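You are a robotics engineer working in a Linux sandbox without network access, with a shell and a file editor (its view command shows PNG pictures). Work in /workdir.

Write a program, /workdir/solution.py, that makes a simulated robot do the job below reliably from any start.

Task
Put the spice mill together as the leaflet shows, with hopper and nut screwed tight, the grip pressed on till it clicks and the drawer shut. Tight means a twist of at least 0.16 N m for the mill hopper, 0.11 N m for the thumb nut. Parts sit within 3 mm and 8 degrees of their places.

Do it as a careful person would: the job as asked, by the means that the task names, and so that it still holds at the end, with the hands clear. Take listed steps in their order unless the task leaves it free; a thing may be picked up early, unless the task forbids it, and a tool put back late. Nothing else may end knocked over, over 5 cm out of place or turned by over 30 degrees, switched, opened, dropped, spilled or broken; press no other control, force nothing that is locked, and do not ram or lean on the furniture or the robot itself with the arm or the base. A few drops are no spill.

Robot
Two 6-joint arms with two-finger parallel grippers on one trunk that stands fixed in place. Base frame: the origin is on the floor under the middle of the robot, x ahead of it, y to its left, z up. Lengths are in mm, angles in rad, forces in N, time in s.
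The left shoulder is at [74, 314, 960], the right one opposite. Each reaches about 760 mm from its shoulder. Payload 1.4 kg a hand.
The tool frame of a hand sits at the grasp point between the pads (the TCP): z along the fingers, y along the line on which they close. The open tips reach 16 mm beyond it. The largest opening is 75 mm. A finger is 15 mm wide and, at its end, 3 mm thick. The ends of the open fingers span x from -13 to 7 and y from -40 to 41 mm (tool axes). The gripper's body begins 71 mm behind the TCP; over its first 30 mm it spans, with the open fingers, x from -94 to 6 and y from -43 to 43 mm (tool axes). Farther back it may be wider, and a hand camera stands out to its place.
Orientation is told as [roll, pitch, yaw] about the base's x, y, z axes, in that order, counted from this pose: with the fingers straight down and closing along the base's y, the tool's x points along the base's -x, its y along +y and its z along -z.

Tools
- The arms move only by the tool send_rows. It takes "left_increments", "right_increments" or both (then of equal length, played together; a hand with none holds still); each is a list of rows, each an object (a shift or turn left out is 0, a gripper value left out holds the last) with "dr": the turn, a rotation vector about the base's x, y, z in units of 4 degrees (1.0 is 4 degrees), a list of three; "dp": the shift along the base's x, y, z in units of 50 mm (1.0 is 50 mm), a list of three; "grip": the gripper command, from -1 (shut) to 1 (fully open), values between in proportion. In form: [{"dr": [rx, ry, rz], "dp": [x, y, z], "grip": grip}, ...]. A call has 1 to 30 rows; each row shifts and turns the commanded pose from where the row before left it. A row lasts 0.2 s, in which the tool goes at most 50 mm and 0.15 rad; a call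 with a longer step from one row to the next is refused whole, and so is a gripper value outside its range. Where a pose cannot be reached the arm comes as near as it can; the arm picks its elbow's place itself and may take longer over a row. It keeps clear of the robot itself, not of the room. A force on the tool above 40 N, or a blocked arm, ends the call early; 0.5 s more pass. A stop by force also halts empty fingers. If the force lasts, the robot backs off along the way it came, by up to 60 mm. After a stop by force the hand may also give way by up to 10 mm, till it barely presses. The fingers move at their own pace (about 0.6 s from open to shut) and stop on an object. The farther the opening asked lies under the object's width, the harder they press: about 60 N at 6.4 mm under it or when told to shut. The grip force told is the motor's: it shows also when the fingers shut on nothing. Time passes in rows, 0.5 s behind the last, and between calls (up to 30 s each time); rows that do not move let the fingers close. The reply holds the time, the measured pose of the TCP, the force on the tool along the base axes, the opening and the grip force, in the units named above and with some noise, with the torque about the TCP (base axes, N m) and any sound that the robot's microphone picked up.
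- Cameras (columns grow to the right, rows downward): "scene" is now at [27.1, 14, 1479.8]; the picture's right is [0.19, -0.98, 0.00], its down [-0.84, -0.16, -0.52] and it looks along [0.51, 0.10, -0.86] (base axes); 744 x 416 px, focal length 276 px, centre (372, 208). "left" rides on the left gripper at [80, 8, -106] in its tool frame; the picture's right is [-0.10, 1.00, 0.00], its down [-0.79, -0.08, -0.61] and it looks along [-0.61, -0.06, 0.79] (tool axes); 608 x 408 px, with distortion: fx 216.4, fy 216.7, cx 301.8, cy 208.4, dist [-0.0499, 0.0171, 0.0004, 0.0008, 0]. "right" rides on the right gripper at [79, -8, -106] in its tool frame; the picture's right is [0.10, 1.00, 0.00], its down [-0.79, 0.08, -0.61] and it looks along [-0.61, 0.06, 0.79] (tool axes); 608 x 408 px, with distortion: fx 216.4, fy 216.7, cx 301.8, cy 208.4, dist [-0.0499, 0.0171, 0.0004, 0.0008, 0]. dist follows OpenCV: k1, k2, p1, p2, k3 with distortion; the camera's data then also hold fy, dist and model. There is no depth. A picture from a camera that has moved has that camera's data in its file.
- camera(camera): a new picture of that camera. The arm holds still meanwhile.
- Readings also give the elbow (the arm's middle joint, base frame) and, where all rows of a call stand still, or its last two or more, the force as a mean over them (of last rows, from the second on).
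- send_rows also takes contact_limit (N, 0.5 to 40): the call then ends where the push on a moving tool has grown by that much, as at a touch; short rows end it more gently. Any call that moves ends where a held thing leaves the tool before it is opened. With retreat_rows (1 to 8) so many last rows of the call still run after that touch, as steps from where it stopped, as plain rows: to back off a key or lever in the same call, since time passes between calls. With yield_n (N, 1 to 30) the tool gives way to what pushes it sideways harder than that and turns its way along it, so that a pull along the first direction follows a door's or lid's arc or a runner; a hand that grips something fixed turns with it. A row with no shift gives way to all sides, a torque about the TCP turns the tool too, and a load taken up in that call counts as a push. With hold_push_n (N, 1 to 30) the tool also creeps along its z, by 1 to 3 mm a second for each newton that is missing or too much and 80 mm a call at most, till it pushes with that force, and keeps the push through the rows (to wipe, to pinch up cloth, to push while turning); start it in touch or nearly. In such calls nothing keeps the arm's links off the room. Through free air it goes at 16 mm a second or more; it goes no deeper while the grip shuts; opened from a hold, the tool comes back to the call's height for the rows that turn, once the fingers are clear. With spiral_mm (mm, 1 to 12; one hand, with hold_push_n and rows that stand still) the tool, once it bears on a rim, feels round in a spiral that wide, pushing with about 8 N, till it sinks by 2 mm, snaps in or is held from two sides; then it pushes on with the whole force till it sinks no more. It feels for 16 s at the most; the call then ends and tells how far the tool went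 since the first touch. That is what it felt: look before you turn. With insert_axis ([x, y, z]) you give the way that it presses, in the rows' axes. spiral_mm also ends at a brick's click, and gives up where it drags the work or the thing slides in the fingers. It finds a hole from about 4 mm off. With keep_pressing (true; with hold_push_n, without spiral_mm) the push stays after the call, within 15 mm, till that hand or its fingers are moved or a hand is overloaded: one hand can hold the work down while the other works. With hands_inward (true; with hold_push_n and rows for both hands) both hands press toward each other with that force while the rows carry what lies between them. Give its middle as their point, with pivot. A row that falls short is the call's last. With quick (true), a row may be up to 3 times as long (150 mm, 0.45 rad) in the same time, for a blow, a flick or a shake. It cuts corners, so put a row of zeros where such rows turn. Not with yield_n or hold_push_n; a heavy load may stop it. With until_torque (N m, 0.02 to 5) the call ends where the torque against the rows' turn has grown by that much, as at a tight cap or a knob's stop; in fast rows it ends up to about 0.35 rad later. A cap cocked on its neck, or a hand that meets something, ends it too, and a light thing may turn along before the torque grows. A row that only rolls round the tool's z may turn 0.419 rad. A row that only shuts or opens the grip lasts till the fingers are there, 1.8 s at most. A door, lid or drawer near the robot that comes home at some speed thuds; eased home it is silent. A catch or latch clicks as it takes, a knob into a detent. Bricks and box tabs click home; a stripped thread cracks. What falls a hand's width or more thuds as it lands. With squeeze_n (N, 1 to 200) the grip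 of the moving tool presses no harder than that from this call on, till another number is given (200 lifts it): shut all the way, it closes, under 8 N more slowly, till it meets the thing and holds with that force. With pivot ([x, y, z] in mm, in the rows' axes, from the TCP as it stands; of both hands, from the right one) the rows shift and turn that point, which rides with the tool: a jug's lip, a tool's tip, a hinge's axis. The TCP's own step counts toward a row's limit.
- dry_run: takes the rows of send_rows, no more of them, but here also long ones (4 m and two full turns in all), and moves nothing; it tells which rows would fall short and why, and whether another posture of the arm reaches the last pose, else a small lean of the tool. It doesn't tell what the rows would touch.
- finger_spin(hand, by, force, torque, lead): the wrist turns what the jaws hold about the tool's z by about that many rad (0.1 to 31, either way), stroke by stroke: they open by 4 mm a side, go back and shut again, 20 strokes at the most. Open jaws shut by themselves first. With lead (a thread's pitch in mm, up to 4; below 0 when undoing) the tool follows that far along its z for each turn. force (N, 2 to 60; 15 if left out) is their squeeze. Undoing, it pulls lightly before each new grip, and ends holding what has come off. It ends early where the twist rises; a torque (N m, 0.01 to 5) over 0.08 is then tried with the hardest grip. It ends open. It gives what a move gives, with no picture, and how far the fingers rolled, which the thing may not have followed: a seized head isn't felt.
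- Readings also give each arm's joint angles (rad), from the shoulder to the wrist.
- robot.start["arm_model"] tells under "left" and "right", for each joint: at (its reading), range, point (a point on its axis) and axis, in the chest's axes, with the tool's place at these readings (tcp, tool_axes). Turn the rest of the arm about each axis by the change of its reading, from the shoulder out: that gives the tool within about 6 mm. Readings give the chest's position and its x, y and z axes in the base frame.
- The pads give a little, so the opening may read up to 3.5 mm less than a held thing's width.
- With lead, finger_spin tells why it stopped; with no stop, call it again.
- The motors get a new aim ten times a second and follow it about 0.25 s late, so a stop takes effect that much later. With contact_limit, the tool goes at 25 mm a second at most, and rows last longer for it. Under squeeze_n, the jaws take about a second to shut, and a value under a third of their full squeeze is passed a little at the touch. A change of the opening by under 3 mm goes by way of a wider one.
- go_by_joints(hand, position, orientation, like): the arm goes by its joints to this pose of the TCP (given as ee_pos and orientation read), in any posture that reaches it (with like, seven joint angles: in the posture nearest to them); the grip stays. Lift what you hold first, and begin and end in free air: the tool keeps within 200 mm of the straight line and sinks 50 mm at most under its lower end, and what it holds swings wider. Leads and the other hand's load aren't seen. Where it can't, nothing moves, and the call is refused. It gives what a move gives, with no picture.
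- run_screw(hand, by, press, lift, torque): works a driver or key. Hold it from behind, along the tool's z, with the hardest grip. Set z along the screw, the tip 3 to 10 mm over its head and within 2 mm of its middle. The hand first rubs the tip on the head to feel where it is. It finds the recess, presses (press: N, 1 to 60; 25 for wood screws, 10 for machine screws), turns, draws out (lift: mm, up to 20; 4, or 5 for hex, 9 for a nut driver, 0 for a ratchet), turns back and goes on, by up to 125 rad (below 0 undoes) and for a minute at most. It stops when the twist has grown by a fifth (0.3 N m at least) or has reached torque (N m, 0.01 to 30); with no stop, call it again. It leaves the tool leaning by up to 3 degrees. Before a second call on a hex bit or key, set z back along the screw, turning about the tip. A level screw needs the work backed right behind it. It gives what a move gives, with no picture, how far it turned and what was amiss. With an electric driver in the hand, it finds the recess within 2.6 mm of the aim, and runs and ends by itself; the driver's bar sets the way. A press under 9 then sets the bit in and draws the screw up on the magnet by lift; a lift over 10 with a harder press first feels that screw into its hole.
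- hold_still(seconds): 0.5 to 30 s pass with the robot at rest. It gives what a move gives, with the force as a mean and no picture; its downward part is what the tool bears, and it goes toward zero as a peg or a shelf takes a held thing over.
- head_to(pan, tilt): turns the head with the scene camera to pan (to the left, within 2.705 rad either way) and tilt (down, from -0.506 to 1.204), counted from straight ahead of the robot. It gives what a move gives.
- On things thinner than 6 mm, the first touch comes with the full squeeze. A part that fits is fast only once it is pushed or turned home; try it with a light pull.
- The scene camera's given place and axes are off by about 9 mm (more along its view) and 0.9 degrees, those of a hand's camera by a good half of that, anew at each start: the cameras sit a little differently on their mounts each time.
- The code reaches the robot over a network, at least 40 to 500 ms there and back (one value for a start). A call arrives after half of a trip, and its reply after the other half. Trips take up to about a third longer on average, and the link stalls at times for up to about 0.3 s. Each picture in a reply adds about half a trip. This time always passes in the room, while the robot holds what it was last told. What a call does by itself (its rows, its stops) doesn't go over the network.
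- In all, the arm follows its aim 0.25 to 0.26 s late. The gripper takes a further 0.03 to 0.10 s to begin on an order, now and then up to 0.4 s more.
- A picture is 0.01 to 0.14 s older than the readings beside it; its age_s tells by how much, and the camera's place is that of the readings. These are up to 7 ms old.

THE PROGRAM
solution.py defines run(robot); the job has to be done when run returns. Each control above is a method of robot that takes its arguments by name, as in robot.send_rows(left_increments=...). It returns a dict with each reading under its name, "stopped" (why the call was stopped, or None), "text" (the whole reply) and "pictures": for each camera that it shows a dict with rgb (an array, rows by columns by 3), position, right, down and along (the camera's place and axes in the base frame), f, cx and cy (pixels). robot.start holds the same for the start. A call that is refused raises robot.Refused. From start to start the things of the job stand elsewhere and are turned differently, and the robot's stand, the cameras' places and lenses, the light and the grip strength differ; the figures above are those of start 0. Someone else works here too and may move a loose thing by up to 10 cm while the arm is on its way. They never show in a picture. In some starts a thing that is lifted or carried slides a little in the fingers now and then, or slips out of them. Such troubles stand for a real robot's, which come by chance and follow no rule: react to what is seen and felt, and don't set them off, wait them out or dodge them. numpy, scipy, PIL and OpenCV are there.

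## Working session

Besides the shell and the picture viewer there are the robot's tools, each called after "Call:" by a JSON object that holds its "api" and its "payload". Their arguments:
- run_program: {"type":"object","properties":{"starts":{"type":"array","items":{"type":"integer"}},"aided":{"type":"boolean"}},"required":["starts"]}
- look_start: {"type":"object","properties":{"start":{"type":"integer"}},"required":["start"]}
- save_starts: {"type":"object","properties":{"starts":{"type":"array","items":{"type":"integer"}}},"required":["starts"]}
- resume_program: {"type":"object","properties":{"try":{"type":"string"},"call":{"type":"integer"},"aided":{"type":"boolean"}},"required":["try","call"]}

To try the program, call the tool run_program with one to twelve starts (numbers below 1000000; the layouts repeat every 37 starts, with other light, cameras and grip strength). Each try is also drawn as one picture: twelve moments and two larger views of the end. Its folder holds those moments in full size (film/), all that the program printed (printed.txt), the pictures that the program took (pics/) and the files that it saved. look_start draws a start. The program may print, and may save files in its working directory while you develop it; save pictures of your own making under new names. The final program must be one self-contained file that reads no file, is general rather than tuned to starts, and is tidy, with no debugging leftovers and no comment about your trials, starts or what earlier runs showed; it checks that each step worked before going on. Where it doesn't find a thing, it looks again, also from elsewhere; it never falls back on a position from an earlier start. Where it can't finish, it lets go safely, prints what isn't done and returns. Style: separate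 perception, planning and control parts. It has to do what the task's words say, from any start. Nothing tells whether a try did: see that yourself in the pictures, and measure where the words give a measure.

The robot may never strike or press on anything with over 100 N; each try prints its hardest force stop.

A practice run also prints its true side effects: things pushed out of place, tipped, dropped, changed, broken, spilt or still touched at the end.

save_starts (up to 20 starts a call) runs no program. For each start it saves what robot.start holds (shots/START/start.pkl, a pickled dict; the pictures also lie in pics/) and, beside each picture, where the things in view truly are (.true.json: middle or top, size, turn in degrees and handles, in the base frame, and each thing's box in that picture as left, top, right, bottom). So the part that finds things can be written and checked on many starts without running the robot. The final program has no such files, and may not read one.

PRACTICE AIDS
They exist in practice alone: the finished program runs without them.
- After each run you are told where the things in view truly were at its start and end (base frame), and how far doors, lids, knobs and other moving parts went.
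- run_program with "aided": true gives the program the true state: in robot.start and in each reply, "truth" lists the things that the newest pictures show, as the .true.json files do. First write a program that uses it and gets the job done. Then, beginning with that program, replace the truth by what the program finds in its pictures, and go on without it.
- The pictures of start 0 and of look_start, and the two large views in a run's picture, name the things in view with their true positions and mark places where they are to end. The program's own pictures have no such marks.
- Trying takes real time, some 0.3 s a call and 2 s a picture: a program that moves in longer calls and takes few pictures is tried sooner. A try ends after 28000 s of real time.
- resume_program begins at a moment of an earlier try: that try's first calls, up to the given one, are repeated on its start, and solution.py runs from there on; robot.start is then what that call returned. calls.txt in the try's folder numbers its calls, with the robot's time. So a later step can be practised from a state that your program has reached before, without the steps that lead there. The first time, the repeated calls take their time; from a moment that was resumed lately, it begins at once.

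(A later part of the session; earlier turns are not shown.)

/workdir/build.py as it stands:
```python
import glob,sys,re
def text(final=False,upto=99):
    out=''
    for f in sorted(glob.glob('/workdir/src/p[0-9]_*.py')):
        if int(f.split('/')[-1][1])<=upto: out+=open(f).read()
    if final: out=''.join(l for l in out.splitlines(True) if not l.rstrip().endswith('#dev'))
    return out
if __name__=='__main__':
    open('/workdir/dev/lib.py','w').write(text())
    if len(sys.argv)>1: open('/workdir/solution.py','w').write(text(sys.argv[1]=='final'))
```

```bash
cd /workdir && cat src/p3_perception.py
```

```text
# ======================================================================================
# Perception
# ======================================================================================

# Each material's colour relative to the board: log brightness, redness and blueness,
# then the spread of these three.
PALETTE = {
    CREAM: (-0.05, 0.00, 0.00, 0.20, 0.025, 0.030),
    SLATE: (-0.33, -0.015, 0.03, 0.20, 0.025, 0.030),
    BLACK: (-1.55, -0.01, 0.06, 0.36, 0.040, 0.055),
    REDWOOD: (-1.15, 0.50, -0.25, 0.33, 0.070, 0.075),
    BEECH: (-0.70, 0.22, -0.34, 0.33, 0.050, 0.085),
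    BRASS: (-1.05, 0.26, -1.00, 0.45, 0.085, 0.300),
    RED: (-1.10, 0.95, -0.07, 0.30, 0.190, 0.060),
    IRON: (-1.00, 0.01, -0.015, 0.28, 0.028, 0.038),
    STEEL: (-0.55, 0.02, -0.01, 0.20, 0.032, 0.038),
}


def colour_features(rgb, white):
    logs = np.log(rgb / white + 0.03)
    return np.stack([logs.mean(-1), logs[..., 0] - logs[..., 1], logs[..., 2] - logs[..., 1]], -1)


def camera_frame(picture):
    axes = np.array([picture["right"], picture["down"], picture["along"]], float).T
    return pose(picture["position"], Rotation.from_matrix(axes).as_matrix())


class View:
    """A picture, the pose it was taken from, and the parts of the robot that stand in it."""

    def __init__(self, picture):
        self.rgb = np.asarray(picture["rgb"], np.float32)
        self.given = self.frame = camera_frame(picture)
        self.focal = np.array([picture["f"], picture.get("fy", picture["f"])])
        self.centre = np.array([picture["cx"], picture["cy"]])
        self.lens = np.array(picture.get("dist", np.zeros(5)), float)
        self.own_hand, self.balls = [], np.zeros((0, 4))
        self.white = self.likeness = self.plain = None

    def seen_from(self, frame):
        other = copy.copy(self)
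        other.frame = frame
        return other

    def project(self, points):
        """Pixels of points in the camera's frame."""
        x, y = np.moveaxis(points[..., :2] / np.maximum(points[..., 2:], 1e-3), -1, 0)
        k1, k2, p1, p2, _ = self.lens
        r = x * x + y * y
        gain = 1 + r * (k1 + k2 * r)
        return self.centre + self.focal * np.stack([x * gain + 2 * p1 * x * y + p2 * (r + 2 * x * x),
                                                    y * gain + 2 * p2 * x * y + p1 * (r + 2 * y * y)], -1)

    def rays(self, pixels):
        matrix = np.array([[self.focal[0], 0, self.centre[0]], [0, self.focal[1], self.centre[1]], Z])
        flat = cv2.undistortPoints(pixels.reshape(-1, 1, 2).astype(float), matrix, self.lens)[:, 0]
        return unit(np.c_[flat, np.ones(len(flat))])

    def inside(self, pixels, border=3):
        return ((pixels > border) & (pixels < np.array(self.rgb.shape[1::-1]) - 1 - border)).all(-1)

    def cast(self, things, rays):
        back = inv(self.frame)
        return cast([(shape, back @ frame) for shape, frame in things] + self.own_hand, rays)

    def open_to(self, points, others):
        """Which points, in the camera's frame, are in the picture with nothing before them."""
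        seen = self.inside(self.project(points))
        rays, ranges = unit(points[seen]), norm(points[seen], axis=-1)
        clear = self.cast(others, rays)[0] > ranges
        for *centre, radius in self.balls:
            along = rays @ centre
            clear &= (np.dot(centre, centre) - along ** 2 > radius ** 2) | (along < 0) | (along > ranges)
        seen[seen] = clear
        return seen

    def free_for(self, shape, points, others):
        """Which points are open to view and not before something of this shape's colours."""
        flat = points.reshape(-1, 3)
        behind = np.isin(self.cast(others, unit(flat))[2], shape.materials)
        return (self.open_to(flat, others) & ~behind).reshape(points.shape[:-1])

    @staticmethod
    def sample(image, pixels, method=cv2.INTER_LINEAR):
        grid = pixels.astype(np.float32).reshape(len(pixels), -1, 2)
        values = cv2.remap(image, grid, None, method, borderMode=cv2.BORDER_REPLICATE)
        return values.reshape(pixels.shape[:-1] + image.shape[2:])

    def balance(self, board, usual=None):
        """Takes the board as white, and rates every pixel's likeness to each material."""
        grid = np.mgrid[-160:161:10, -310:311:10, 0:1].reshape(3, -1).T
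        points = apply(inv(self.frame) @ board, grid)
        pixels = self.project(points[self.open_to(points, [])])
        self.white = usual
        if len(pixels) > 150 or usual is None:
            colours = self.sample(self.rgb, pixels) if len(pixels) else self.rgb.reshape(-1, 3)
            ranked = colours[np.argsort(colours.sum(1))]
            self.white = np.median(ranked[len(ranked) * 6 // 10:], axis=0)
        features = colour_features(cv2.GaussianBlur(self.rgb, (0, 0), 0.6), self.white)
        odds = np.full((len(PALETTE) + 1,) + features.shape[:2], 0.3, np.float32)
        for material, row in PALETTE.items():
            mean, spread = np.float32(row).reshape(2, 3)
            odds[material] = (1 + (((features - mean) / spread) ** 2).sum(-1) / 5) ** -4 / spread.prod()
        self.likeness = like = odds / odds.max(0)
        like[BLACK], like[IRON] = np.maximum(like[[BLACK, IRON]], 0.45 * like[[IRON, BLACK]])
        like[BRASS] = np.maximum(like[BRASS], 0.35 * like[BEECH])
        self.plain = like[[CREAM, SLATE, STEEL]].max(0)


def spread(shift, turn, axes=np.eye(3), lever=(0, 0, 0)):
    """Covariance of a step: shifts and turns along these axes, the turns about a point that
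    lies `lever` short of the thing's middle."""
    mixing = np.kron(np.eye(2), axes)
    mixing[:3, 3:] = np.cross(axes.T, lever).T
    return mixing * np.r_[shift * np.ones(3), turn * np.ones(3)] ** 2 @ mixing.T


def outline(view, shape, frame, others):
    """Visible edge points of a thing: places in the camera's frame, pixels, normals in the
    picture, and the materials on both sides."""
    relative = inv(view.frame) @ frame
    pixel = norm(apply(relative, shape.middle)) / view.focal[0]
    spacing = max(2.5 * pixel, shape.radius / 25)
    edges = [edge for solid in shape.solids for edge in solid.edges(inv(relative)[:3, 3], spacing)]
    points = apply(relative, np.vstack([edge[0] for edge in edges]))
    tangents = np.vstack([edge[1] for edge in edges]) @ relative[:3, :3].T
    things = [(shape, frame)] + others
    seen = view.open_to(points - 0.4 * unit(points), things)
    points, pixels = points[seen], view.project(points[seen])
    if not len(points):
        return points, pixels, pixels, np.zeros((2, 0), int)
    normals = unit(view.project(points + 0.1 * tangents[seen]) - pixels)[:, ::-1] * [1, -1]
    sides = view.cast(things, view.rays(np.vstack([pixels - 0.8 * normals, pixels + 0.8 * normals])))
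    depth, facing, material, owner = (side.reshape(2, len(points), -1).squeeze(-1) if side.ndim == 1
                                      else side.reshape(2, -1, 3) for side in sides)
    depth = np.minimum(depth, 1e6)
    real = ((material[0] != material[1]) | ((facing[0] * facing[1]).sum(1) < 0.8)
            | (abs(depth[0] - depth[1]) > 4 + 3 * pixel)) & (owner == 0).any(0)
    real &= ~((owner > 0) & (depth < norm(points, axis=1) + 1)).any(0)
    real &= (owner[0] == owner[1]) | (material[0] != material[1])
    return points[real], pixels[real], normals[real], material[:, real]


def edge_peaks(view, pixels, normals, materials, reach):
    """Along each normal: where the picture has edges, and how well each suits the materials."""
    steps = np.arange(-reach - 3, reach + 3.01, 0.5)
    line = pixels[:, None] + steps[:, None] * normals[:, None]
    aside = normals[:, None, ::-1] * [1, -1]
    profile = sum(view.sample(view.rgb, line + k * aside, cv2.INTER_CUBIC) for k in (-1, 0, 1)) / 3
    profile = ndimage.gaussian_filter1d(profile, 1.0, axis=1)
    slope = norm(profile[:, 2:] - profile[:, :-2], axis=2) / np.sqrt(3)
    before, here, after = slope[:, 3:-5], slope[:, 4:-4], slope[:, 5:-3]
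    strength = (here / (0.04 * profile[:, 5:-5].mean(2) + 2.5)) ** 2
    weight = np.where((here > before) & (here >= after), strength / (1 + strength), 0)
    weight *= np.minimum(1, 2 * here / (here.max(1, keepdims=True) + 1e-6))
    width, height = np.array(view.rgb.shape[1::-1]) - 1
    columns, rows = np.moveaxis(np.clip(line.round().astype(int), 0, [width, height]), -1, 0)
    for material, part in zip(materials, (np.s_[:, 1:-9], np.s_[:, 9:-1])):
        like = view.likeness[material[:, None], rows, columns][part]
        weight *= np.where(material[:, None] == UNKNOWN, 1, 0.3 + 0.7 * like)
    finer = 0.25 * (before - after) / np.minimum(before - 2 * here + after, -1e-6)
    return steps[5:-5] + np.clip(finer, -0.5, 0.5), weight


@dataclass
class Fit:
    """A thing's pose; `support` is the share of its edges that the pictures bear out."""
    frame: np.ndarray
    support: float = 0.0
    information: np.ndarray = None
    score: float = 0.0
    floor: float = None
    play: float = 0.0
    odds: float = 1.0


def refine(sights, frame, covariance, widths=(3, 2, 1.3, 0.9, 0.8), floor=None):
    """Draws a pose onto the edges in the pictures.  `sights` are (view, shape, other things);
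    the pose keeps to its prior covariance and, if given, stays standing on the floor height."""
    start, prior, body = frame, np.linalg.inv(covariance + 1e-9 * np.eye(6)), sights[0][1]
    support, information = 0.0, np.zeros((6, 6))
    for width in widths:
        middle, found = apply(frame, body.middle), []
        for view, shape, others in sights:
            points, pixels, normals, materials = outline(view, shape, frame, others)
            if len(points):
                slope = np.stack([((view.project(points + 0.01 * axis) - pixels) * normals).sum(1)
                                  for axis in view.frame[:3, :3]], 1) / 0.01
                found.append((np.c_[slope, np.cross(apply(view.frame, points) - middle, slope)],
                              *edge_peaks(view, pixels, normals, materials, int(2.5 * width + 1.5))))
        if sum(len(rows) for rows, _, _ in found) < 8:
            return Fit(frame, 0.0, np.zeros((6, 6)))
        rows, offsets, weights = (np.vstack(column) for column in zip(*found))
        held, pull = prior.copy(), -prior @ step_between(start, frame, apply(start, body.middle))
        if floor is not None:
            held[2, 2] += 0.5
            pull[2] += 0.5 * (floor - apply(frame, body.corners)[:, 2].min())
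        step = np.zeros(6)
        for _ in range(6):
            near = weights * np.exp(-0.5 * ((offsets - (rows @ step)[:, None]) / width) ** 2)
            total = near.sum(1) + 1e-9
            trust = total / (total + 0.12)
            weighted = rows.T * trust / (3 * width ** 2)
            information = weighted @ rows
            step = np.linalg.solve(information + held, weighted @ ((near * offsets).sum(1) / total) + pull)
        frame, support = stepped(frame, step, middle), trust.mean()
    return Fit(frame, support, information)


class Window:
    """A small upright picture cut out around a point, to be matched with drawings of a thing."""
    HALF, SLIDE = 20, 13

    def __init__(self, view, shape, point, others, slide=SLIDE):
        self.view, self.shape, self.slide = view, shape, slide
        self.point = apply(inv(view.frame), point)
        self.cell = shape.radius / (self.HALF - 3)
        axes = rot(swing(Z, unit(self.point)))
        down, right = np.mgrid[-self.HALF - slide:self.HALF + slide + 1,
                               -self.HALF - slide:self.HALF + slide + 1] * self.cell
        self.grid = self.point + right[..., None] * axes[:, 0] + down[..., None] * axes[:, 1]
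        pixels = view.project(self.grid)
        self.like = {m: view.sample(view.likeness[m], pixels) for m in shape.materials}
        self.clear = view.free_for(shape, self.grid, others).astype(np.float32)
        foreign = 1 - view.sample(view.plain, pixels)
        self.any = np.max([*self.like.values(), 0.5 * foreign], axis=0) * self.clear

    def match(self, frame):
        """Overlap of the thing's drawing with its colours, and the pose slid to the best one."""
        size, inner = 2 * self.HALF + 1, slice(self.slide, self.slide + 2 * self.HALF + 1)
        drawn = cast([(self.shape, inv(self.view.frame) @ frame)],
                     unit(self.grid[inner, inner].reshape(-1, 3)))[2].reshape(size, size)
        body = (drawn > 0).astype(np.float32)
        band = cv2.dilate(body, np.ones((7, 7), np.uint8)) - body

        def summed(image, mask):
            return cv2.matchTemplate(image, mask.astype(np.float32), cv2.TM_CCORR)

        inside = sum(summed(like * self.clear, drawn == m) for m, like in self.like.items())
        area = 0.8 * summed(self.clear, body) + 0.2 * body.sum()
        shares = inside / (area + summed(self.any, band) + 1)
        row, column = np.unravel_index(shares.argmax(), shares.shape)
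        ray = unit(self.view.frame[:3, :3] @ self.grid[row + self.HALF, column + self.HALF])
        return shares[row, column], ray


def overlap(view, shape, frame, others, slide=1):
    """How well the picture's colours bear out a thing at this pose."""
    return max(Window(view, shape, apply(frame, shape.middle), others, slide).match(frame)[0], 0)


def rated(fit, view, shape, others):
    """The fit with its score, in which edges and colours count alike.  Bare steel has so little
    colour that its edges count for more."""
    share = 0.2 if shape.colour == STEEL else 0.5
    fit.score = fit.odds * fit.support ** (1 - share) * overlap(view, shape, fit.frame, others) ** share
    return fit


def right_way_up(view, part, fit, others):
    """A tube has the same outline both ways up, so its inner edges have to decide."""
    if part not in (ring, hopper):
        return fit
    reverse = refine([(view, part.shape, others)], fit.frame @ pose(2 * part.shape.middle, about(0, np.pi)),
                     spread(1, 0.01), (2, 1.3, 0.9, 0.8))
    return replace(fit, frame=reverse.frame) if reverse.support > max(fit.support + 0.045, 0.6) else fit


def standing(shape, rotation, eye, ray, floor):
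    """The pose with this rotation that stands on the floor and has its middle on the ray."""
    height = floor + ((shape.middle - shape.corners) @ rotation[2]).max()
    return pose(eye + ray * (height - eye[2]) / min(ray[2], -0.05) - rotation @ shape.middle, rotation)


def board_edge(board, point):
    """How far a point lies outside the board's nearest edge, and that edge's outward direction."""
    local = apply(inv(board), point)[:2]
    beyond = abs(local) - BOARD.high[:2]
    axis = beyond.argmax()
    return beyond[axis], board[:3, axis] * np.sign(local[axis])


def ways_to_lie(part, board, point):
    """Rotations in which a part may lie here: with the floor, the play in its tilt, and odds."""
    beyond, outward = board_edge(board, point)
    yaws = np.arange(24) * np.pi / 12
    upright = [np.eye(3)] if part.is_round else list(about(2, yaws))
    floor = BOARD_TOP if beyond < 0 else TABLE_TOP
    ways = [(rotation, floor, 0.004, 1.0) for rotation in upright]
    if part is spindle:
        in_block = norm((point - (board @ BLOCK_ON_BOARD)[:3, 3])[:2]) < 60
        ways = [(np.eye(3), floor + BLOCK_FLOOR, 0.03, 1.0 if in_block else 0.85)]
    for roll in part.rolls:
        headings = yaws[:1] if part.is_round and roll == HEAD else yaws[::2]
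        ways += [(about(2, yaw) @ about(0, roll), floor, 0.04, 0.9) for yaw in headings]
    if -8 < beyond < part.shape.radius and part is not spindle:
        tilts = (0.2, 0.45, 0.75) + part.rolls[:part.is_round] if part is not drawer else (0.18,)
        ways += [(rot(tilt * np.cross(Z, outward)) @ rotation, TABLE_TOP, 0.12, 0.96)
                 for tilt in tilts for rotation in upright]
        ways += [(rotation, TABLE_TOP + BOARD_TOP - floor, 0.004, 0.98) for rotation in upright]
    return ways


def blobs(view, shape, region, others, count):
    """Places in a region (frame, lowest and highest x and y) where the thing's main colour
    gathers in about the thing's size."""
    frame, low, high = region
    cell, height = max(3.0, shape.radius / 8), shape.middle[2] - 3
    grid = np.mgrid[low[0]:high[0]:cell, low[1]:high[1]:cell, height:height + 1][..., 0]
    grid = apply(frame, np.moveaxis(grid, 0, -1))
    points = apply(inv(view.frame), grid)
    clear, pixels = view.free_for(shape, points, others), view.project(points)
    like = view.sample(view.likeness[shape.colour], pixels) * clear
    size = 0.4 * np.prod(shape.high - shape.low) ** (1 / 3) / cell
    gathered = ndimage.gaussian_filter(like, size) - ndimage.gaussian_filter(like, 2.5 * size)
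    peaks = (gathered == ndimage.maximum_filter(gathered, int(2 * size) + 1)) & clear
    peaks &= gathered > max(0.03, 0.2 * gathered.max())
    return grid[peaks][np.argsort(-gathered[peaks])[:count]]


def rest_on_floor(view, shape, guess, others):
    """Draws a guess at how a thing lies onto the picture, and scores it."""
    fit = refine([(view, shape, others)], guess.frame, spread(6, (guess.play, guess.play, 0.2)),
                 floor=guess.floor)
    fit.floor, fit.play, fit.odds = guess.floor, guess.play, guess.odds
    return rated(fit, view, shape, others)


def detect(view, shape, ways, region, others, count):
    """Searches a region for a thing; `ways(point)` says how it may lie there."""
    eye, guesses = view.frame[:3, 3], []
    for point in blobs(view, shape, region, others, count):
        window, ray, here = Window(view, shape, point, others), unit(point - eye), []
        for rotation, floor, play, odds in ways(point):
            value, slid = window.match(standing(shape, rotation, eye, ray, floor))
            here.append(Fit(standing(shape, rotation, eye, slid, floor), score=value * odds,
                            floor=floor, play=play, odds=odds))
        here.sort(key=lambda guess: -guess.score)
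        guesses += here[:5] + [guess for guess in here[5:] if guess.odds == 1][:1]
    least = 0.72 * max((guess.score for guess in guesses), default=0)
    return [rest_on_floor(view, shape, guess, others) for guess in guesses if guess.score > least]


def visibility(view, shape, frame, others):
    """The share of a thing that is open to view."""
    return view.open_to(apply(inv(view.frame) @ frame, shape.skin(shape.radius / 2)), others).mean()


def locate(views, shape, ways, region, others, count=4):
    """The pose of a thing that all these views bear out best."""
    found = [fit for view in views for fit in detect(view, shape, ways, region, others, count)
             if within(region, apply(fit.frame, shape.middle))]
    distinct = []
    for fit in sorted(found, key=lambda fit: -fit.score):
        if len(distinct) < 7 and not any(alike(shape, fit.frame, other.frame) for other in distinct):
            distinct.append(fit)
    return max((confirmed(views, shape, fit, others) for fit in distinct),
               key=lambda fit: fit.score, default=Fit(None))


def within(region, point):
    frame, low, high = region
    local = apply(inv(frame), point)[:2]
    return (local > low - 15).all() and (local < high + 15).all()


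def alike(shape, a, b):
    middles = apply(np.array([a, b]), shape.middle[None])[:, 0]
    spin = 0 if len(shape.solids) == 1 else angle_between(a[:3, 0], b[:3, 0])
    return norm(middles[0] - middles[1]) < 6 and max(angle_between(a[:3, 2], b[:3, 2]), spin) < 0.15


def confirmed(views, shape, guess, others):
    """The guess as the best-placed view has it, with the mean score of all that can see it."""
    middle = apply(guess.frame, shape.middle)
    weights = np.array([visibility(view, shape, guess.frame, others) ** 2 * view.focal[0]
                        / norm(middle - view.frame[:3, 3]) for view in views])
    order = [index for index in np.argsort(-weights)[:3] if weights[index] > 0.1]
    if not order:
        return Fit(None)
    best = rest_on_floor(views[order[0]], shape, guess, others)
    scores = [best.score]
    for view in (views[index] for index in order[1:]):
        fit = refine([(view, shape, others)], best.frame, spread(2, 0.02), (2, 1.3, 0.9))
        scores.append(best.odds * rated(fit, view, shape, others).score)
    best.score = np.average(scores, weights=weights[order])
    return best


def track(view, shape, frame, covariance, others, slide=Window.SLIDE):
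    """Finds a thing whose pose is known to within a wide covariance."""
    middle, eye = apply(frame, shape.middle), view.frame[:3, 3]
    window = Window(view, shape, middle, others, slide)
    turns = np.linalg.cholesky(covariance[3:, 3:] + 1e-12 * np.eye(3)).T
    ray = unit(middle - eye)
    steps = [np.r_[ray * np.sqrt(ray @ covariance[:3, :3] @ ray), 0, 0, 0]]
    steps += [np.r_[0, 0, 0, turn] for turn in turns if norm(turn) > 0.03]
    guesses = []
    for step in [np.zeros(6)] + [size * step for step in steps for size in (-1.3, 1.3)]:
        guess = stepped(frame, step, middle)
        value, slid = window.match(guess)
        guesses.append((value, shifted(guess, (slid - ray) * norm(middle + step[:3] - eye))))
    guesses.sort(key=lambda guess: -guess[0])
    fits = [refine([(view, shape, others)], guess, covariance, (4, 3, 3, 2, 1.3, 0.9, 0.8))
            for _, guess in guesses[:3]]
    return max((rated(fit, view, shape, others) for fit in fits), key=lambda fit: fit.score)


def best_of(view, shape, frames, priors, others, count=2):
    """Tries many poses as they are, and refines the best; `priors(frame)` is their covariance."""
    tried = [rated(refine([(view, shape, others)], frame, np.zeros((6, 6)), (1.5,)), view, shape, others)
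             for frame in frames]
    tried.sort(key=lambda fit: -fit.score * fit.support)
    fits = [rated(refine([(view, shape, others)], fit.frame, priors(fit.frame), (2, 1.3, 0.9, 0.8)),
                  view, shape, others) for fit in tried[:count]]
    return max(fits, key=lambda fit: fit.score * fit.support)


def find_fingers(views, gaps, mount):
    """The pose of the fingers in the camera's frame, from pictures with several openings."""
    cuff = [(Shape(box((-110, 20), (-80, 80), (-90, -41), BLACK)), np.eye(4))]
    sights = [(view.seen_from(mount), fingers(gap), cuff) for view, gap in zip(views, gaps)]
    for view, _, _ in sights:
        view.own_hand = []
    fit = refine(sights, np.eye(4), spread((4, 5, 6), 0.004), (7, 6, 5, 4, 3, 2, 1.5, 1, 0.8))
    return Sighting(sights[0][0], sights[0][1], fit)


class Sighting:
    """A fit as the camera has it, with the weight that it deserves in the calibration."""

    def __init__(self, view, shape, fit, wobble=(0.7, 0.002)):
        self.given, self.middle, self.support = view.given, shape.middle, fit.support
        self.seen = inv(view.frame) @ fit.frame
        axes = np.kron(np.eye(2), view.frame[:3, :3])
        sharp = axes.T @ fit.information @ axes
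        blur = spread(*wobble, lever=apply(self.seen, shape.middle))
        values, vectors = np.linalg.eigh(sharp @ np.linalg.inv(np.eye(6) + blur @ sharp))
        self.root = np.sqrt(np.maximum(values, 0))[:, None] * vectors.T

    def misfit(self, expected):
        return self.root @ step_between(expected, self.seen, apply(self.seen, self.middle))


class Calibration:
    """Finds joint errors, camera mounts and the places of case and board that best explain
    all sightings of them."""
    MOUNT, NECK, PLACE = [4, 5, 6] + [0.005] * 3, [7] * 3 + [0.012] * 3, [30, 30, 0.05]

    def __init__(self, arms, case, board):
        self.arms, self.first = arms, {"case": case, "board": board}
        self.places, self.head = dict(self.first), np.eye(4)
        self.sightings = []
        self.scale = np.concatenate([Kinematics.SPREAD, self.MOUNT] * 2 + [self.NECK] + [self.PLACE] * 2)
        self.values = np.zeros(len(self.scale))

    def add(self, camera, thing, sighting):
        self.sightings.append((camera, thing, sighting))

    def adopt(self, values):
        blocks = iter(np.split(values * self.scale, np.cumsum([10, 6, 10, 6, 6, 3])))
        for arm in self.arms.values():
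            arm.errors, step = next(blocks), next(blocks)
            arm.mount = stepped(arm.given_mount, step, arm.given_mount[:3, 3])
        self.head = stepped(np.eye(4), next(blocks), np.zeros(3))
        for (thing, frame), (x, y, yaw) in zip(self.first.items(), blocks):
            self.places[thing] = shifted(frame, [x, y, 0]) @ spun(yaw)

    def camera(self, name, given):
        """Where a camera truly is."""
        if name not in self.arms:
            return given @ self.head
        arm = self.arms[name]
        return arm.true_pose(given @ inv(arm.given_mount)) @ arm.mount

    def misfits(self, values):
        self.adopt(values)
        return np.concatenate([values] + [
            sighting.misfit(inv(self.arms[camera].mount) if thing == "fingers"
                            else inv(self.camera(camera, sighting.given)) @ self.places[thing])
            for camera, thing, sighting in self.sightings])

    def solve(self, rounds=3):
        """Gauss-Newton steps in which sightings that disagree with the rest count for less."""
        count = len(self.values)
        for index in range(rounds):
            misfits = self.misfits(self.values)
            slopes = np.array([self.misfits(self.values + 1e-4 * nudge) - misfits
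                               for nudge in np.eye(count)]).T / 1e-4
            step, weights = np.zeros(count), np.ones(len(misfits))
            for _ in range(6):
                step = np.linalg.lstsq(slopes * weights[:, None], -misfits * weights, rcond=None)[0]
                left = ((misfits + slopes @ step)[count:].reshape(-1, 6) ** 2).sum(1)
                weights[count:] = np.repeat((1 + left / 15) ** -0.5, 6)
            self.values = self.values + step
        return norm(self.misfits(self.values)[count:].reshape(-1, 6), axis=1)


def find_board(view):
    """The board is the bright rectangle of known size on the table."""
    cell = 4.0
    grid = np.moveaxis(np.mgrid[40:900:cell, -750:850:cell, BOARD_TOP:BOARD_TOP + 1][..., 0], 0, -1)
    bright = np.log(view.sample(view.rgb.mean(2), view.project(apply(inv(view.frame), grid))) + 10)
    slopes = np.array(np.gradient(ndimage.gaussian_filter(bright, 1.5)))
    slopes /= norm(slopes, axis=0) + 0.01
    offsets = np.moveaxis(np.mgrid[-100:101, -100:101, 0:1][..., 0], 0, -1) * cell
    rotations, votes = about(2, np.radians(np.arange(-30, 31, 1.5))), []
    for rotation in rotations:
        inside = (abs(offsets @ rotation)[..., :2] < BOARD.high[:2]).all(-1).astype(float)
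        votes.append(sum(cv2.filter2D(slope, -1, kernel, borderType=cv2.BORDER_CONSTANT)
                         for slope, kernel in zip(slopes, np.gradient(inside))))
    peaks, fits = np.array(votes) == ndimage.maximum_filter(votes, 5), []
    for turn, row, column in np.argwhere(peaks)[np.argsort(-np.array(votes)[peaks])[:10]]:
        guess = pose(grid[row, column], rotations[turn])
        view.balance(guess)
        fits.append(refine([(view, BOARD, [])], guess, spread(10, 0.015), (4, 3, 2, 1.3, 0.9)))
    best = max(fits, key=lambda fit: fit.support)
    view.balance(best.frame)
    return best


def levelled(frame, height=BOARD_TOP):
    return pose([*frame[:2, 3], height], about(2, heading(frame[:3, 0])))
```

```bash
cd /workdir && cat src/p2_models.py; cat dev/t_held.py dev/t_wide.py dev/ed.py
```

```text
# ======================================================================================
# Models of the things and of the robot
# ======================================================================================

TABLE_TOP, BOARD_TOP = 740.0, 752.0
UNKNOWN, CREAM, SLATE, BLACK, REDWOOD, BEECH, BRASS, RED, IRON, STEEL = range(10)

BOARD = Shape(box((-170, 170), (-320, 320), (-0.1, 0), CREAM))
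SLAB = Shape(box((-170, 170), (-320, 320), (-40, 0), CREAM))
# Lowest and highest x and y of the part of the table that things can lie on, from the board.
TABLE = np.array([[-210.0, -475.0], [240.0, 560.0]])
BLOCK = Shape(box((-22.2, 22.2), (-22.2, 22.2), (0, 14), BEECH))
BLOCK_ON_BOARD, BLOCK_FLOOR = pose([90, 160, 0]), 6.0
LEAFLET = Shape(Hull([[x + 0.25 * z, y, z] for x in (200, 400) for y in (-250, 250)
                      for z in (-12, 280)], UNKNOWN))

# The case stands on its origin, under the mill's axis; the drawer goes in along its y.
CASE = Shape(box((-69.6, 69.6), (-74.6, 64.6), (0.8, 12.1), BLACK),
             box((-52, -29.4), (-52, 52), (12.1, 66.5), REDWOOD),
             box((29.4, 52), (-52, 52), (12.1, 66.5), REDWOOD),
             box((-29.4, 29.4), (-52, 52), (52, 66.5), REDWOOD),
             box((-29.4, 29.4), (39, 52), (12.1, 52), REDWOOD),
             box((-58, 58), (-58, 58), (66.5, 76.2), REDWOOD),
             Lathe([(3.4, 76.2), (24.75, 76.2), (24.75, 88), (21.75, 88), (21.75, 76.5),
                    (3.4, 76.5)], BLACK))
DRAWER = Shape(box((-28.2, -24.2), (0, 88), (0, 38.5), BEECH),
               box((24.2, 28.2), (0, 88), (0, 38.5), BEECH),
               box((-24.2, 24.2), (0, 4), (0, 38.5), BEECH),
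               box((-24.2, 24.2), (84, 88), (0, 38.5), BEECH),
               box((-24.2, 24.2), (4, 84), (0, 4), BEECH),
               box((-29, 29), (-8, 0), (0, 44), REDWOOD),
               Lathe([(0, 0), (4, 0), (4, 8), (9, 11), (9, 17), (6, 21), (0, 21)], BRASS,
                     pose([0, -8, 22.6], about(0, np.pi / 2))))
RING = Shape(Lathe([(14.2, 0), (21, 0), (21, 24), (17.4, 24)], IRON))
SPINDLE = Shape(Lathe([(0, 0), (3, 0), (3, 8), (14, 8), (14, 11.8), (7.1, 27.7), (5.08, 27.7),
                       (5.08, 88.3), (3.7, 88.3), (3.7, 102), (2.9, 102), (2.9, 113), (0, 113)],
                      STEEL))
HOPPER = Shape(Lathe([(25, 0), (29, 0), (29, 50), (26, 50), (26, 31), (18, 25), (18, 11.5),
                      (25, 11.5)], BRASS))
COVER = Shape(Lathe([(5.5, 0), (25, 0), (25, 4), (29, 4), (29, 7.7), (10.65, 10.2), (10.65, 21),
                     (5.5, 21)], BLACK))
COLLAR = Shape(Lathe([(5.45, 0), (14.7, 0), (14.7, 10.8), (5.45, 10.8)], RED))
CRANK_REACH, CRANK_DROOP = 70.0, 0.09
CRANK = Shape(Lathe([(4, 0), (11, 0), (11, 14), (4, 14)], BLACK),
              box((9, 62), (-5.6, 5.6), (0.8, 9.3), BLACK),
              Lathe([(0, 0.3), (10, 0.3), (10, 10.2), (0, 10.2)], BLACK, pose(CRANK_REACH * X)),
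              Lathe([(0, 10.2), (3.9, 10.2), (3.9, 27.5), (0, 27.5)], STEEL, pose(CRANK_REACH * X)))
NUT = Shape(Lathe([(3.5, 0), (12, 0), (12, 13.3), (9.2, 18.5), (0, 21.3), (0, 10), (3.5, 10)], BRASS))
GRIP = Shape(Lathe([(4, 0), (8.9, 0), (8.9, 20), (14, 24), (14, 34), (8.3, 39), (0, 39), (0, 18),
                    (4, 18)], BEECH))


@dataclass(eq=False)
class Hold:
    """A way to pinch a part: the point between the pads, and how far beyond the TCP it lies."""
    point: tuple
    width: float
    depth: float
    spins: tuple = (0.0,)
    cost: float = 0.0


@dataclass(eq=False)
class Thread:
    """A right-hand thread, the twist (N m) that it is tightened to, and in what steps (rad)."""
    length: float
    lead: float
    twist: float
    step: float

    @property
    def angle(self):
        return 2 * np.pi * self.length / self.lead


@dataclass(eq=False)
class Part:
    """A loose part.  `seat` is its place in the case's frame, and from `entry` above that on it
    is guided; let go of within `leeway` of it, it drops into place.  `rolls` are the turns about
    its x in which it can also lie.  `clear` is the score from which a find of it is believed."""
    name: str
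    shape: Shape
    seat: np.ndarray
    entry: float
    holds: tuple
    rolls: tuple
    is_round: bool = True
    thread: Thread = None
    leeway: float = 2.8
    clear: float = 0.55


ALONG, ACROSS = (0.0, np.pi), (np.pi / 2, -np.pi / 2)
SIDE, HEAD = np.pi / 2, np.pi
drawer = Part("drawer", DRAWER, pose([0, -52, 12.3]), 80,
              (Hold((0, 10, 26), 56.4, 6, ACROSS), Hold((0, 28, 26), 56.4, 6, ACROSS, 0.3),
               Hold((0, 48, 26), 56.4, 6, ACROSS, 0.4), Hold((0, 72, 26), 56.4, 6, ACROSS, 1.0),
               Hold((0, -2, 38), 12, 11, ALONG, 2.0), Hold((0, 86, 30), 4, 8, ALONG, 2.5)),
              (SIDE, -SIDE, HEAD), False)
ring = Part("ring burr", RING, pose(76.3 * Z), 12,
            (Hold((0, 0, 20), 42, 11), Hold((0, 0, 12), 42, 10, cost=0.8)), (SIDE, HEAD), leeway=6.5)
spindle = Part("spindle", SPINDLE, pose(68.3 * Z), 32,
               (Hold((0, 0, 70), 10.2, 4), Hold((0, 0, 50), 10.2, 10, cost=0.8)), (1.68,),
               leeway=4.5, clear=0.48)
hopper = Part("hopper", HOPPER, pose(77 * Z), 104, (Hold((0, 0, 38), 58, 4),), (SIDE, HEAD),
              thread=Thread(5, 2.5, 0.36, 0.028))
cover = Part("cover", COVER, pose(122.5 * Z), 59,
             (Hold((0, 0, 18), 21.3, 11), Hold((0, 0, 6.5), 58, 11, cost=2.0)), (2.5,))
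collar = Part("collar", COLLAR, pose(143.3 * Z), 38, (Hold((0, 0, 8), 29.4, 11),), (SIDE,), leeway=7)
crank = Part("crank", CRANK, pose(156.3 * Z), 25,
             (Hold((24, 0, 8), 11.2, 11, ALONG), Hold((42, 0, 8), 11.2, 11, ALONG, 0.4),
              Hold((0, 0, 9), 20.4, 11, tuple(np.radians([-157.5, -22.5, 22.5, 157.5])), 0.6),
              Hold((CRANK_REACH, 0, 20), 7.8, 11, ACROSS, 1.8)),
             (-2.2, 2.2, -SIDE, SIDE), False, leeway=4, clear=0.51)
nut = Part("thumb nut", NUT, pose(170 * Z), 12, (Hold((0, 0, 10), 23.2, 11),), (SIDE, HEAD),
           thread=Thread(6.35, 1.0, 0.23, 0.07))
grip = Part("grip", GRIP, pose([CRANK_REACH, 0, 164]), 20, (Hold((0, 0, 29), 28, 7),), (1.36, HEAD))
KNOB = tuple(Hold((0, -24, 22.6), 18, 11, tuple(np.add(ACROSS, skew)), 2 * abs(skew))
             for skew in (0, -0.3, 0.3))
PARTS = (drawer, ring, spindle, hopper, cover, collar, crank, nut, grip)

# A finger's outline at five heights: z, x of its front, x of its back, inner face, thickness.
FINGER = [(16, 5.7, -4.3, 0, 3), (6, 5.7, -13.5, -0.2, 4.55), (-16, 7.9, -32.3, 0.8, 7.4),
          (-44, 6.3, -58.2, 2.7, 21.1), (-60, 6, -94, 2.7, 24)]
# Balls (x, y, z, radius) that cover one finger, from its inner face, and the rest of the hand.
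FINGER_BALLS = np.array([
    (-2.5, 1.5, 14, 2), (4, 1.5, 14, 2), (-11, 2, 6, 2.5), (-4, 2, 6, 2.5), (3.5, 2, 6, 2.5),
    (-20, 3, -5, 3), (-8, 3, -5, 3), (4, 3, -5, 3), (-29, 4, -16, 4), (-12, 4, -16, 4),
    (4, 4, -16, 4), (-41, 6, -30, 5), (-20, 7, -30, 6), (0, 8, -30, 7), (-54, 7, -44, 6),
    (-28, 10, -44, 9), (-4, 12, -44, 11), (-86, 6, -60, 10), (-60, 10, -60, 12),
    (-32, 12, -60, 14), (-8, 14, -60, 14)])
HAND_BALLS = np.array(
    [(x, y, -92, 23) for x in (-72, -44, -16) for y in (-22, 22)]
    + [(-44, 0, -125, 42), (-44, 0, -166, 42), (25, 0, -125, 18), (55, 0, -128, 18)]
    + [(x, y, z, 16) for x, z in ((79, -121), (94, -109)) for y in (-15, 15)])


@functools.cache
def fingers(gap, levels=4, spare=0):
    """Both fingers in the tool frame, optionally grown by a spare margin."""
    solids = []
    for side in (-1, 1):
        outlines = [[(x, side * (gap / 2 + y), z + spare)
                     for x, y in ((front + spare, inner - spare), (back - spare, inner - spare),
                                  (front + spare, thick + spare), (back - spare, 3 + spare))]
                    for z, front, back, inner, thick in FINGER[:levels]]
        solids += [Hull(a + b, BLACK) for a, b in zip(outlines, outlines[1:])]
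    return Shape(*solids)


@functools.cache
def hand_shape(gap):
    """All that the hand may hide from its own camera."""
    return Shape(*fingers(gap, 5, 0.7).solids, box((-96, 8), (-55, 55), (-170, -58), BLACK))


def hand_balls(gap):
    finger = FINGER_BALLS + [0, gap / 2, 0, 0]
    return np.vstack([finger, finger * [1, -1, 1, 1], HAND_BALLS])


DOWN = np.diag([-1.0, 1, -1])
SHOULDER, UPPER_ARM, FOREARM, WRIST_LINK = 20.0, 264.0, np.array([245.0, 0, 60]), 74.0
WRIST_TO_TCP = np.array([44, 0, 166.27])
JOINT_LOW = np.array([-2.5, -1.536, 0.5, -1.536, -1.536, -2.059])
JOINT_HIGH = np.array([2.5, 2.059, 3.054, 1.536, 1.536, 2.059])
JOINT_LEVERS = np.array([450, 450, 350, 240, 170, 100])


def tool(position, yaw=0.0, pitch=0.0, roll=0.0):
    """Tool poses; with pitch the fingers lean from straight down toward the heading yaw."""
    return pose(position, about(2, yaw) @ about(1, -np.asarray(pitch)) @ about(0, roll) @ DOWN)


class Kinematics:
    """One arm as it is read, and the errors by which it truly lies elsewhere."""

    # Spread of the errors: six joint offsets, the shoulder's sag, and a shift of the whole arm.
    SPREAD = np.array([0.012, 0.012, 0.015, 0.04, 0.035, 0.045, 0.007, 8, 8, 8])

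    def __init__(self, given_base, given_mount):
        self.given_base, self.given_mount = given_base, given_mount
        self.mount, self.errors = given_mount, np.zeros(len(self.SPREAD))

    @property
    def base(self):
        return self.given_base + self.errors[7:]

    def chain(self, q):
        """Tool poses and the places of elbow and wrist motor, for stacks of joint angles."""
        pan, shoulder, elbow, bend, tilt, roll = np.moveaxis(q, -1, 0)
        plane = about(2, pan)
        at_elbow = self.base + plane @ X * SHOULDER + plane @ about(1, shoulder) @ Z * UPPER_ARM
        at_motor = at_elbow + plane @ about(1, shoulder + elbow - np.pi / 2) @ FOREARM
        link = plane @ about(1, shoulder + elbow + bend - np.pi)
        rotation = link @ about(0, tilt) @ about(2, roll) @ DOWN
        position = at_motor - link @ Z * WRIST_LINK + rotation @ WRIST_TO_TCP
        return pose(position, rotation), at_elbow, at_motor

    def forward(self, q):
        return self.chain(q)[0]

    def inverse(self, frames):
        """Joint angles for stacks of tool poses; NaN where the arm is too short."""
        rotation = frames[..., :3, :3]
        wrist = frames[..., :3, 3] - rotation @ WRIST_TO_TCP - self.base
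        pan = np.arctan2(wrist[..., 1], wrist[..., 0])
        rest = about(2, -pan) @ rotation @ DOWN
        lean = np.arctan2(rest[..., 0, 2], rest[..., 2, 2])
        tilt = -np.arcsin(np.clip(rest[..., 1, 2], -1, 1))
        roll = np.arctan2(rest[..., 1, 0], rest[..., 1, 1])
        out = np.hypot(wrist[..., 0], wrist[..., 1]) + WRIST_LINK * np.sin(lean) - SHOULDER
        up = wrist[..., 2] + WRIST_LINK * np.cos(lean)
        fore = norm(FOREARM)
        with np.errstate(invalid="ignore"):
            fold = np.arccos((out ** 2 + up ** 2 - UPPER_ARM ** 2 - fore ** 2) / (2 * UPPER_ARM * fore))
        shoulder = np.arctan2(out, up) - np.arctan2(fore * np.sin(fold), UPPER_ARM + fore * np.cos(fold))
        elbow = fold + np.arctan2(FOREARM[2], FOREARM[0])
        return np.stack([pan, shoulder, elbow, lean + np.pi - shoulder - elbow, tilt, roll], -1)

    def deviation(self, q):
        return self.errors[:6] + self.errors[6] * np.sin(q[..., 1:2]) * np.eye(6)[1]

    def true_pose(self, read):
        q = self.inverse(shifted(read, self.errors[7:]))
        return self.forward(q + self.deviation(q))

    def aim_for(self, true):
        """The pose to command so that the tool truly comes to this one."""
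        q = self.inverse(true)
        return shifted(self.forward(q - self.deviation(q)), -self.errors[7:])

    def slack(self, q):
        """How far true joint angles are from the nearest limit; negative beyond it."""
        read = q - self.deviation(q)
        slack = np.minimum(np.minimum(read - JOINT_LOW, JOINT_HIGH - read).min(-1), q[..., 2] - 0.45)
        return np.nan_to_num(slack, nan=-1.0)

    def balls(self, q, gap):
        """Centres and radii of the balls that cover hand and forearm."""
        frames, elbow, motor = self.chain(q)
        hand = hand_balls(gap)
        arm = np.stack([elbow + share * (motor - elbow) for share in (0, 0.3, 0.55, 0.8, 1)], -2)
        return np.concatenate([apply(frames, hand[:, :3]), arm], -2), np.r_[hand[:, 3], [48] * 5]
from rp import *
import sys,re
class A: pass
def redo(run,i):
    v,W,d=get(run,i);a=d['arms'][d['cam']];part=BY[a['part']]
    expected=a['pose']@inv(a['grasp']);others=W.things();closing=a['pose'][:3,1];ahead=unit(np.cross(closing,Z));axes=np.array([ahead,closing,np.cross(ahead,closing)]).T
    lever=apply(expected,part.shape.middle)-apply(a['pose'],8*Z)
    fit=rated(refine([(v,part.shape,others)],expected,spread((0.8,0.5,1.5),(0.012,0.03,0.012),axes,lever)),v,part.shape,others)
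    slid=track(v,part.shape,expected,spread((3,0.5,6),(0.02,0.2,0.03),axes,lever),others)
    def rel(f):
        s=step_between(expected,f.frame,apply(expected,part.shape.middle));return '%.2f (e%.2f c%.2f) %s %s'%(f.score,f.support,overlap(v,part.shape,f.frame,others),(axes.T@s[:3]).round(1),np.degrees(axes.T@s[3:]).round(1))
    print(run,i,part.name,rel(fit),'W',rel(slid))
for a in sys.argv[1:]:
    r,i=a.split(':');r=r.replace('_','_start')
    for k in i.split(','): redo(r,int(k))
import re,glob,sys
for f in sorted(glob.glob('/workdir/runs/02[7-9]_*/log.txt')+glob.glob('/workdir/runs/03*_*/log.txt')):
    part=None;first=False
    for l in open(f):
        m=re.search(r'MOVE (.*?) (left|right) ',l)
        if m: part=m.group(1);first=True
        m=re.search(r'#(\d+) held ([\d.]+) (.*?); wide ([\d.]+) (.*?) \|true(.*)',l)
        if m:
            a,b=float(m.group(2)),float(m.group(4))
            if b>1.05*a: print(f.split('/')[3][:3]+'_'+f.split('/')[3][9:],m.group(1),part[:7],'1st' if first else '   ','%.2f>%.2f'%(a,b),re.sub(' +',' ',m.group(3)),'W',re.sub(' +',' ',m.group(5)),re.sub(' +',' ',m.group(6)).replace('own tilt','own'))
            first=False
P1,P2,P3,P4,P5,P6=['/workdir/src/'+n for n in('p1_math.py','p2_models.py','p3_perception.py','p4_planning.py','p5_control.py','p6_job.py')]
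def sub(path,a,b,count=1):
    s=open(path).read()
    assert a in s,(path,a[:60])
    open(path,'w').write(s.replace(a,b,count))
def cut(path,start,end,new):
    s=open(path).read();i=s.index(start);j=s.index(end,i) if end else len(s)
    open(path,'w').write(s[:i]+new+s[j:])
```

```bash
cd /workdir && sed -n 560,596p src/p6_job.py; python3 build.py; python3 dev/t_wide.py | cut -c1-220
```

```text
            raise Impasse(f"no place to put the {part.name} down")
        self.put_down(arm, rests[costs.argmin()])

    def sight_seat(self, arm):
        """Looks at the held part and the mill.  Gives the case's pose as seen, and the pose that
        the part is to go to: its seat, or for the drawer the start of its way in."""
        world, part, view = self.world, arm.part, self.body.look(arm.name)
        self.observer.sight_held(arm, view)
        case = self.observer.sight_mill(view)
        goal = case @ world.seat(part)
        if arm.held_pose[2, 2] < 0.5:
            raise Setback(f"the {part.name} is the wrong way up")
        if part is drawer:
            goal = drawer_way(case, drawer_side(world.case, arm.kin))[0]
        if part is grip:
            self.observer.sight_crank(view, case)
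            goal[:3, 3] = apply(case @ world.mounted[crank], (grip.seat - crank.seat)[:3, 3])
        return case, aligned(arm.held_pose, goal) if part.is_round else goal

    def line_up(self, arm, height):
        """Holds the part this high over its goal, and looks until a picture shows it there."""
        for _ in range(3):
            case, goal = self.sight_seat(arm)
            change = step_between(arm.held_pose, shifted(goal, height * Z), arm.pose[:3, 3])
            if norm(change[:2]) < 6 and abs(change[2]) < 8 and norm(change[3:]) < 0.07:
                break
            arm.settle(shifted(goal, height * Z) @ arm.grasp, 2.5)
        return case, goal

    def insert_drawer(self, arm, start):
        """Slides the drawer into its opening as far as the fingers that hold it allow."""
        world = self.world
        self.carry(arm, shifted(start, HOVER * Z))
        arm.settle(shifted(start, 20 * Z) @ arm.grasp, 3)
        for _ in range(3):
            case, _ = self.line_up(arm, 20)
            way = drawer_way(case, drawer_side(world.case, arm.kin)) @ arm.grasp
028_105 76 thumb n     0.63>0.75 [-0.4 0.1 -1.9] [-0.2 -0.9 0.2] W [-3.1 0.6 4.9] [ -0.5 -16.5 1. ]  err [ -4.7 -1. -13.2] tilt 35 own 51.5
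028_75 41 spindle 1st 0.50>0.54 [-0.3 -0.4 3.2] [0. 0.7 0. ] W [ 1.3 -0.6 4.8] [0.6 6.2 0. ]  err [ 5.4 -2.8 -1.3] tilt 0 own 1.2
028_75 63 collar 1st 0.46>0.78 [-0.7 -0.3 -1.7] [-0. 0.8 -0. ] W [-2.2 -0.3 -6.1] [-0.3 -0.1 -2.2]  err [ 2.8 -1.7 6.4] tilt 3 own 1.0
028_75 69 crank 1st 0.36>0.51 [ 0.5 0.1 -1.3] [-0.1 0.4 -0.5] W [-9. 9.9 2.5] [ 0.1 -3. -11.5]  err [13.4 3.3 0.8] tilt 1 dyaw 15.7 own 0.4
028_75 70 crank     0.52>0.59 [-1.3 -0.1 0.7] [-0.3 0.5 -1.1] W [-0.1 -2.2 -1.6] [-0.3 3.4 -4.3]  err [-1.8 0.5 4.2] tilt 4 dyaw 3.9 own 1.2
028_79 47 crank 1st 0.27>0.31 [0.6 0.5 0.5] [0.1 0.6 0.6] W [6.9 3.7 2.5] [-0.9 -4.2 3.6]  err [-11.1 0.1 2.9] tilt 0 dyaw -16.5 own 0.5
028_79 48 crank     0.27>0.32 [0.4 0.7 1.2] [-0.1 0.2 0.3] W [4.2 9.6 2.4] [-0.4 -1.8 4.7]  err [-11.9 -2.6 2.4] tilt 1 dyaw -17.2 own 0.4
028_82 62 thumb n     0.70>0.74 [-0.4 -0.1 -0.2] [ 0.3 -1.6 0. ] W [-3.9 0.3 1.1] [ 0.9 -7.1 0.2]  err [-0.7 1.8 4.2] tilt 6 own 1.3
028_85 43 crank 1st 0.22>0.31 [ 0.1 -0.3 -0.6] [-0.1 -0.3 0.4] W [-1.3 15.7 1.7] [ 0.7 -15.9 1.5]  err [ 4.7 10.6 0.7] tilt 1 dyaw 16.7 own 0.0
028_85 48 crank 1st 0.40>0.46 [0.7 0.2 2.7] [-0.5 -0.6 0.1] W [ 4.3 2.4 -0.3] [0.2 2. 2.3]  err [ 8.2 -4.1 4.5] tilt 2 dyaw -14.9 own 0.4
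028_85 68 thumb n 1st 0.63>0.78 [-0. 0.3 -0. ] [0. 0.1 0. ] W [-1.5 0.2 1. ] [ 0.3 -19.5 -1. ]  err [ 0.9 -4.1 2.9] tilt 108 own 88.3
029_120 48 crank     0.55>0.68 [-0.3 -1.1 -1. ] [ 0.2 0.7 -0.1] W [ 0.8 -1.1 -0.8] [ 0.3 8.8 -0.1]  err [ 0.8 -0.9 1.7] tilt 7 dyaw -0.1 own 1.1
029_128 75 thumb n 1st 0.72>0.81 [-0.5 -0.2 1.8] [ 0.2 0.9 -0. ] W [-3.1 -2. 2.6] [ 0. -0.1 -2.2]  err [7.5 1.3 2.7] tilt 0 own 1.0
029_143 47 collar 1st 0.73>0.81 [-0.2 0. 0.8] [-0.1 0.1 0. ] W [ 3.7 0.3 -1.6] [-0.7 7.2 0.2]  err [ 3.3 -0.7 3. ] tilt 1 own 0.2
033_152 38 hopper 1st 0.71>0.83 [-0.7 0.9 -4.1] [ 1.2 3.4 -0.1] W [-0.8 1. -6.3] [ 0. -2.3 -0.4]  err [ 0.5 -0.3 5.9] tilt 2 own 3.7
033_153 48 crank 1st 0.51>0.61 [-0.9 1.1 -0.6] [ 0.8 -0. -0.1] W [-2.8 2.8 0.3] [ 0.1 0.2 -2.8]  err [ 1.6 -0.1 2.9] tilt 1 dyaw 3.0 own 0.9
034_204 51 collar 1st 0.74>0.81 [-0.1 0.5 1.8] [-0.2 0.2 0. ] W [ 4.7 1.1 -1.2] [-1. 9.1 0.3]  err [3.8 1.8 1.9] tilt 0 own 0.2
034_205 61 thumb n 1st 0.03>0.32 [-0.4 0.1 -2.2] [-0. 0.2 0. ] W [ -5.3 -0.2 -16.5] [ 0.4 -11.4 -0.1]  err [ 3.1 0.9 31.8] tilt 0 own 0.7
034_206 46 crank     0.39>0.41 [-0.3 0.5 0.4] [-0.1 -0.1 0.1] W [0.6 1.4 1.4] [-0.2 -1.7 3.5]  err [-3.6 -7.9 0.6] tilt 1 dyaw -9.4 own 1.4
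034_209 24 drawer 1st 0.58>0.62 [-1.7 -0.3 0.6] [0.1 0. 0.6] W [-3.3 -0.7 0.1] [0.2 0.4 0.3]  err [0.7 0.3 3.8] tilt 1 dyaw -0.7 own 0.4
034_211 40 ring bu 1st 0.59>0.71 [-1.2 0.4 5.2] [ 0.7 -1.5 0. ] W [-11.5 -1.1 10.2] [ 0.4 1.1 -0. ]  err [10.3 -4.3 -2.3] tilt 1 own 1.4
034_213 61 grip 1st 0.49>0.56 [ 0. -0.5 -1.4] [-0.1 0.7 -0. ] W [ 3.5 -0.5 3.1] [ -0.2 -10.2 -0.2]  err [ 8.5 -5.5 -6.3] tilt 77 own 1.1
034_213 63 grip     0.62>0.69 [-0.9 0.1 -0.2] [0. 2.4 0. ] W [ 4.9 -0.3 -2. ] [ -1.2 -24.3 -0.7]  err [ 9.5 -5.9 -1.9] tilt 78 own 2.1
034_217 46 collar 1st 0.73>0.84 [-0.1 0.3 2.3] [ 0. -0.1 -0. ] W [ 4.9 1. -0.6] [-0.5 8.5 0.1]  err [3.7 0. 2.7] tilt 1 own 0.3
```

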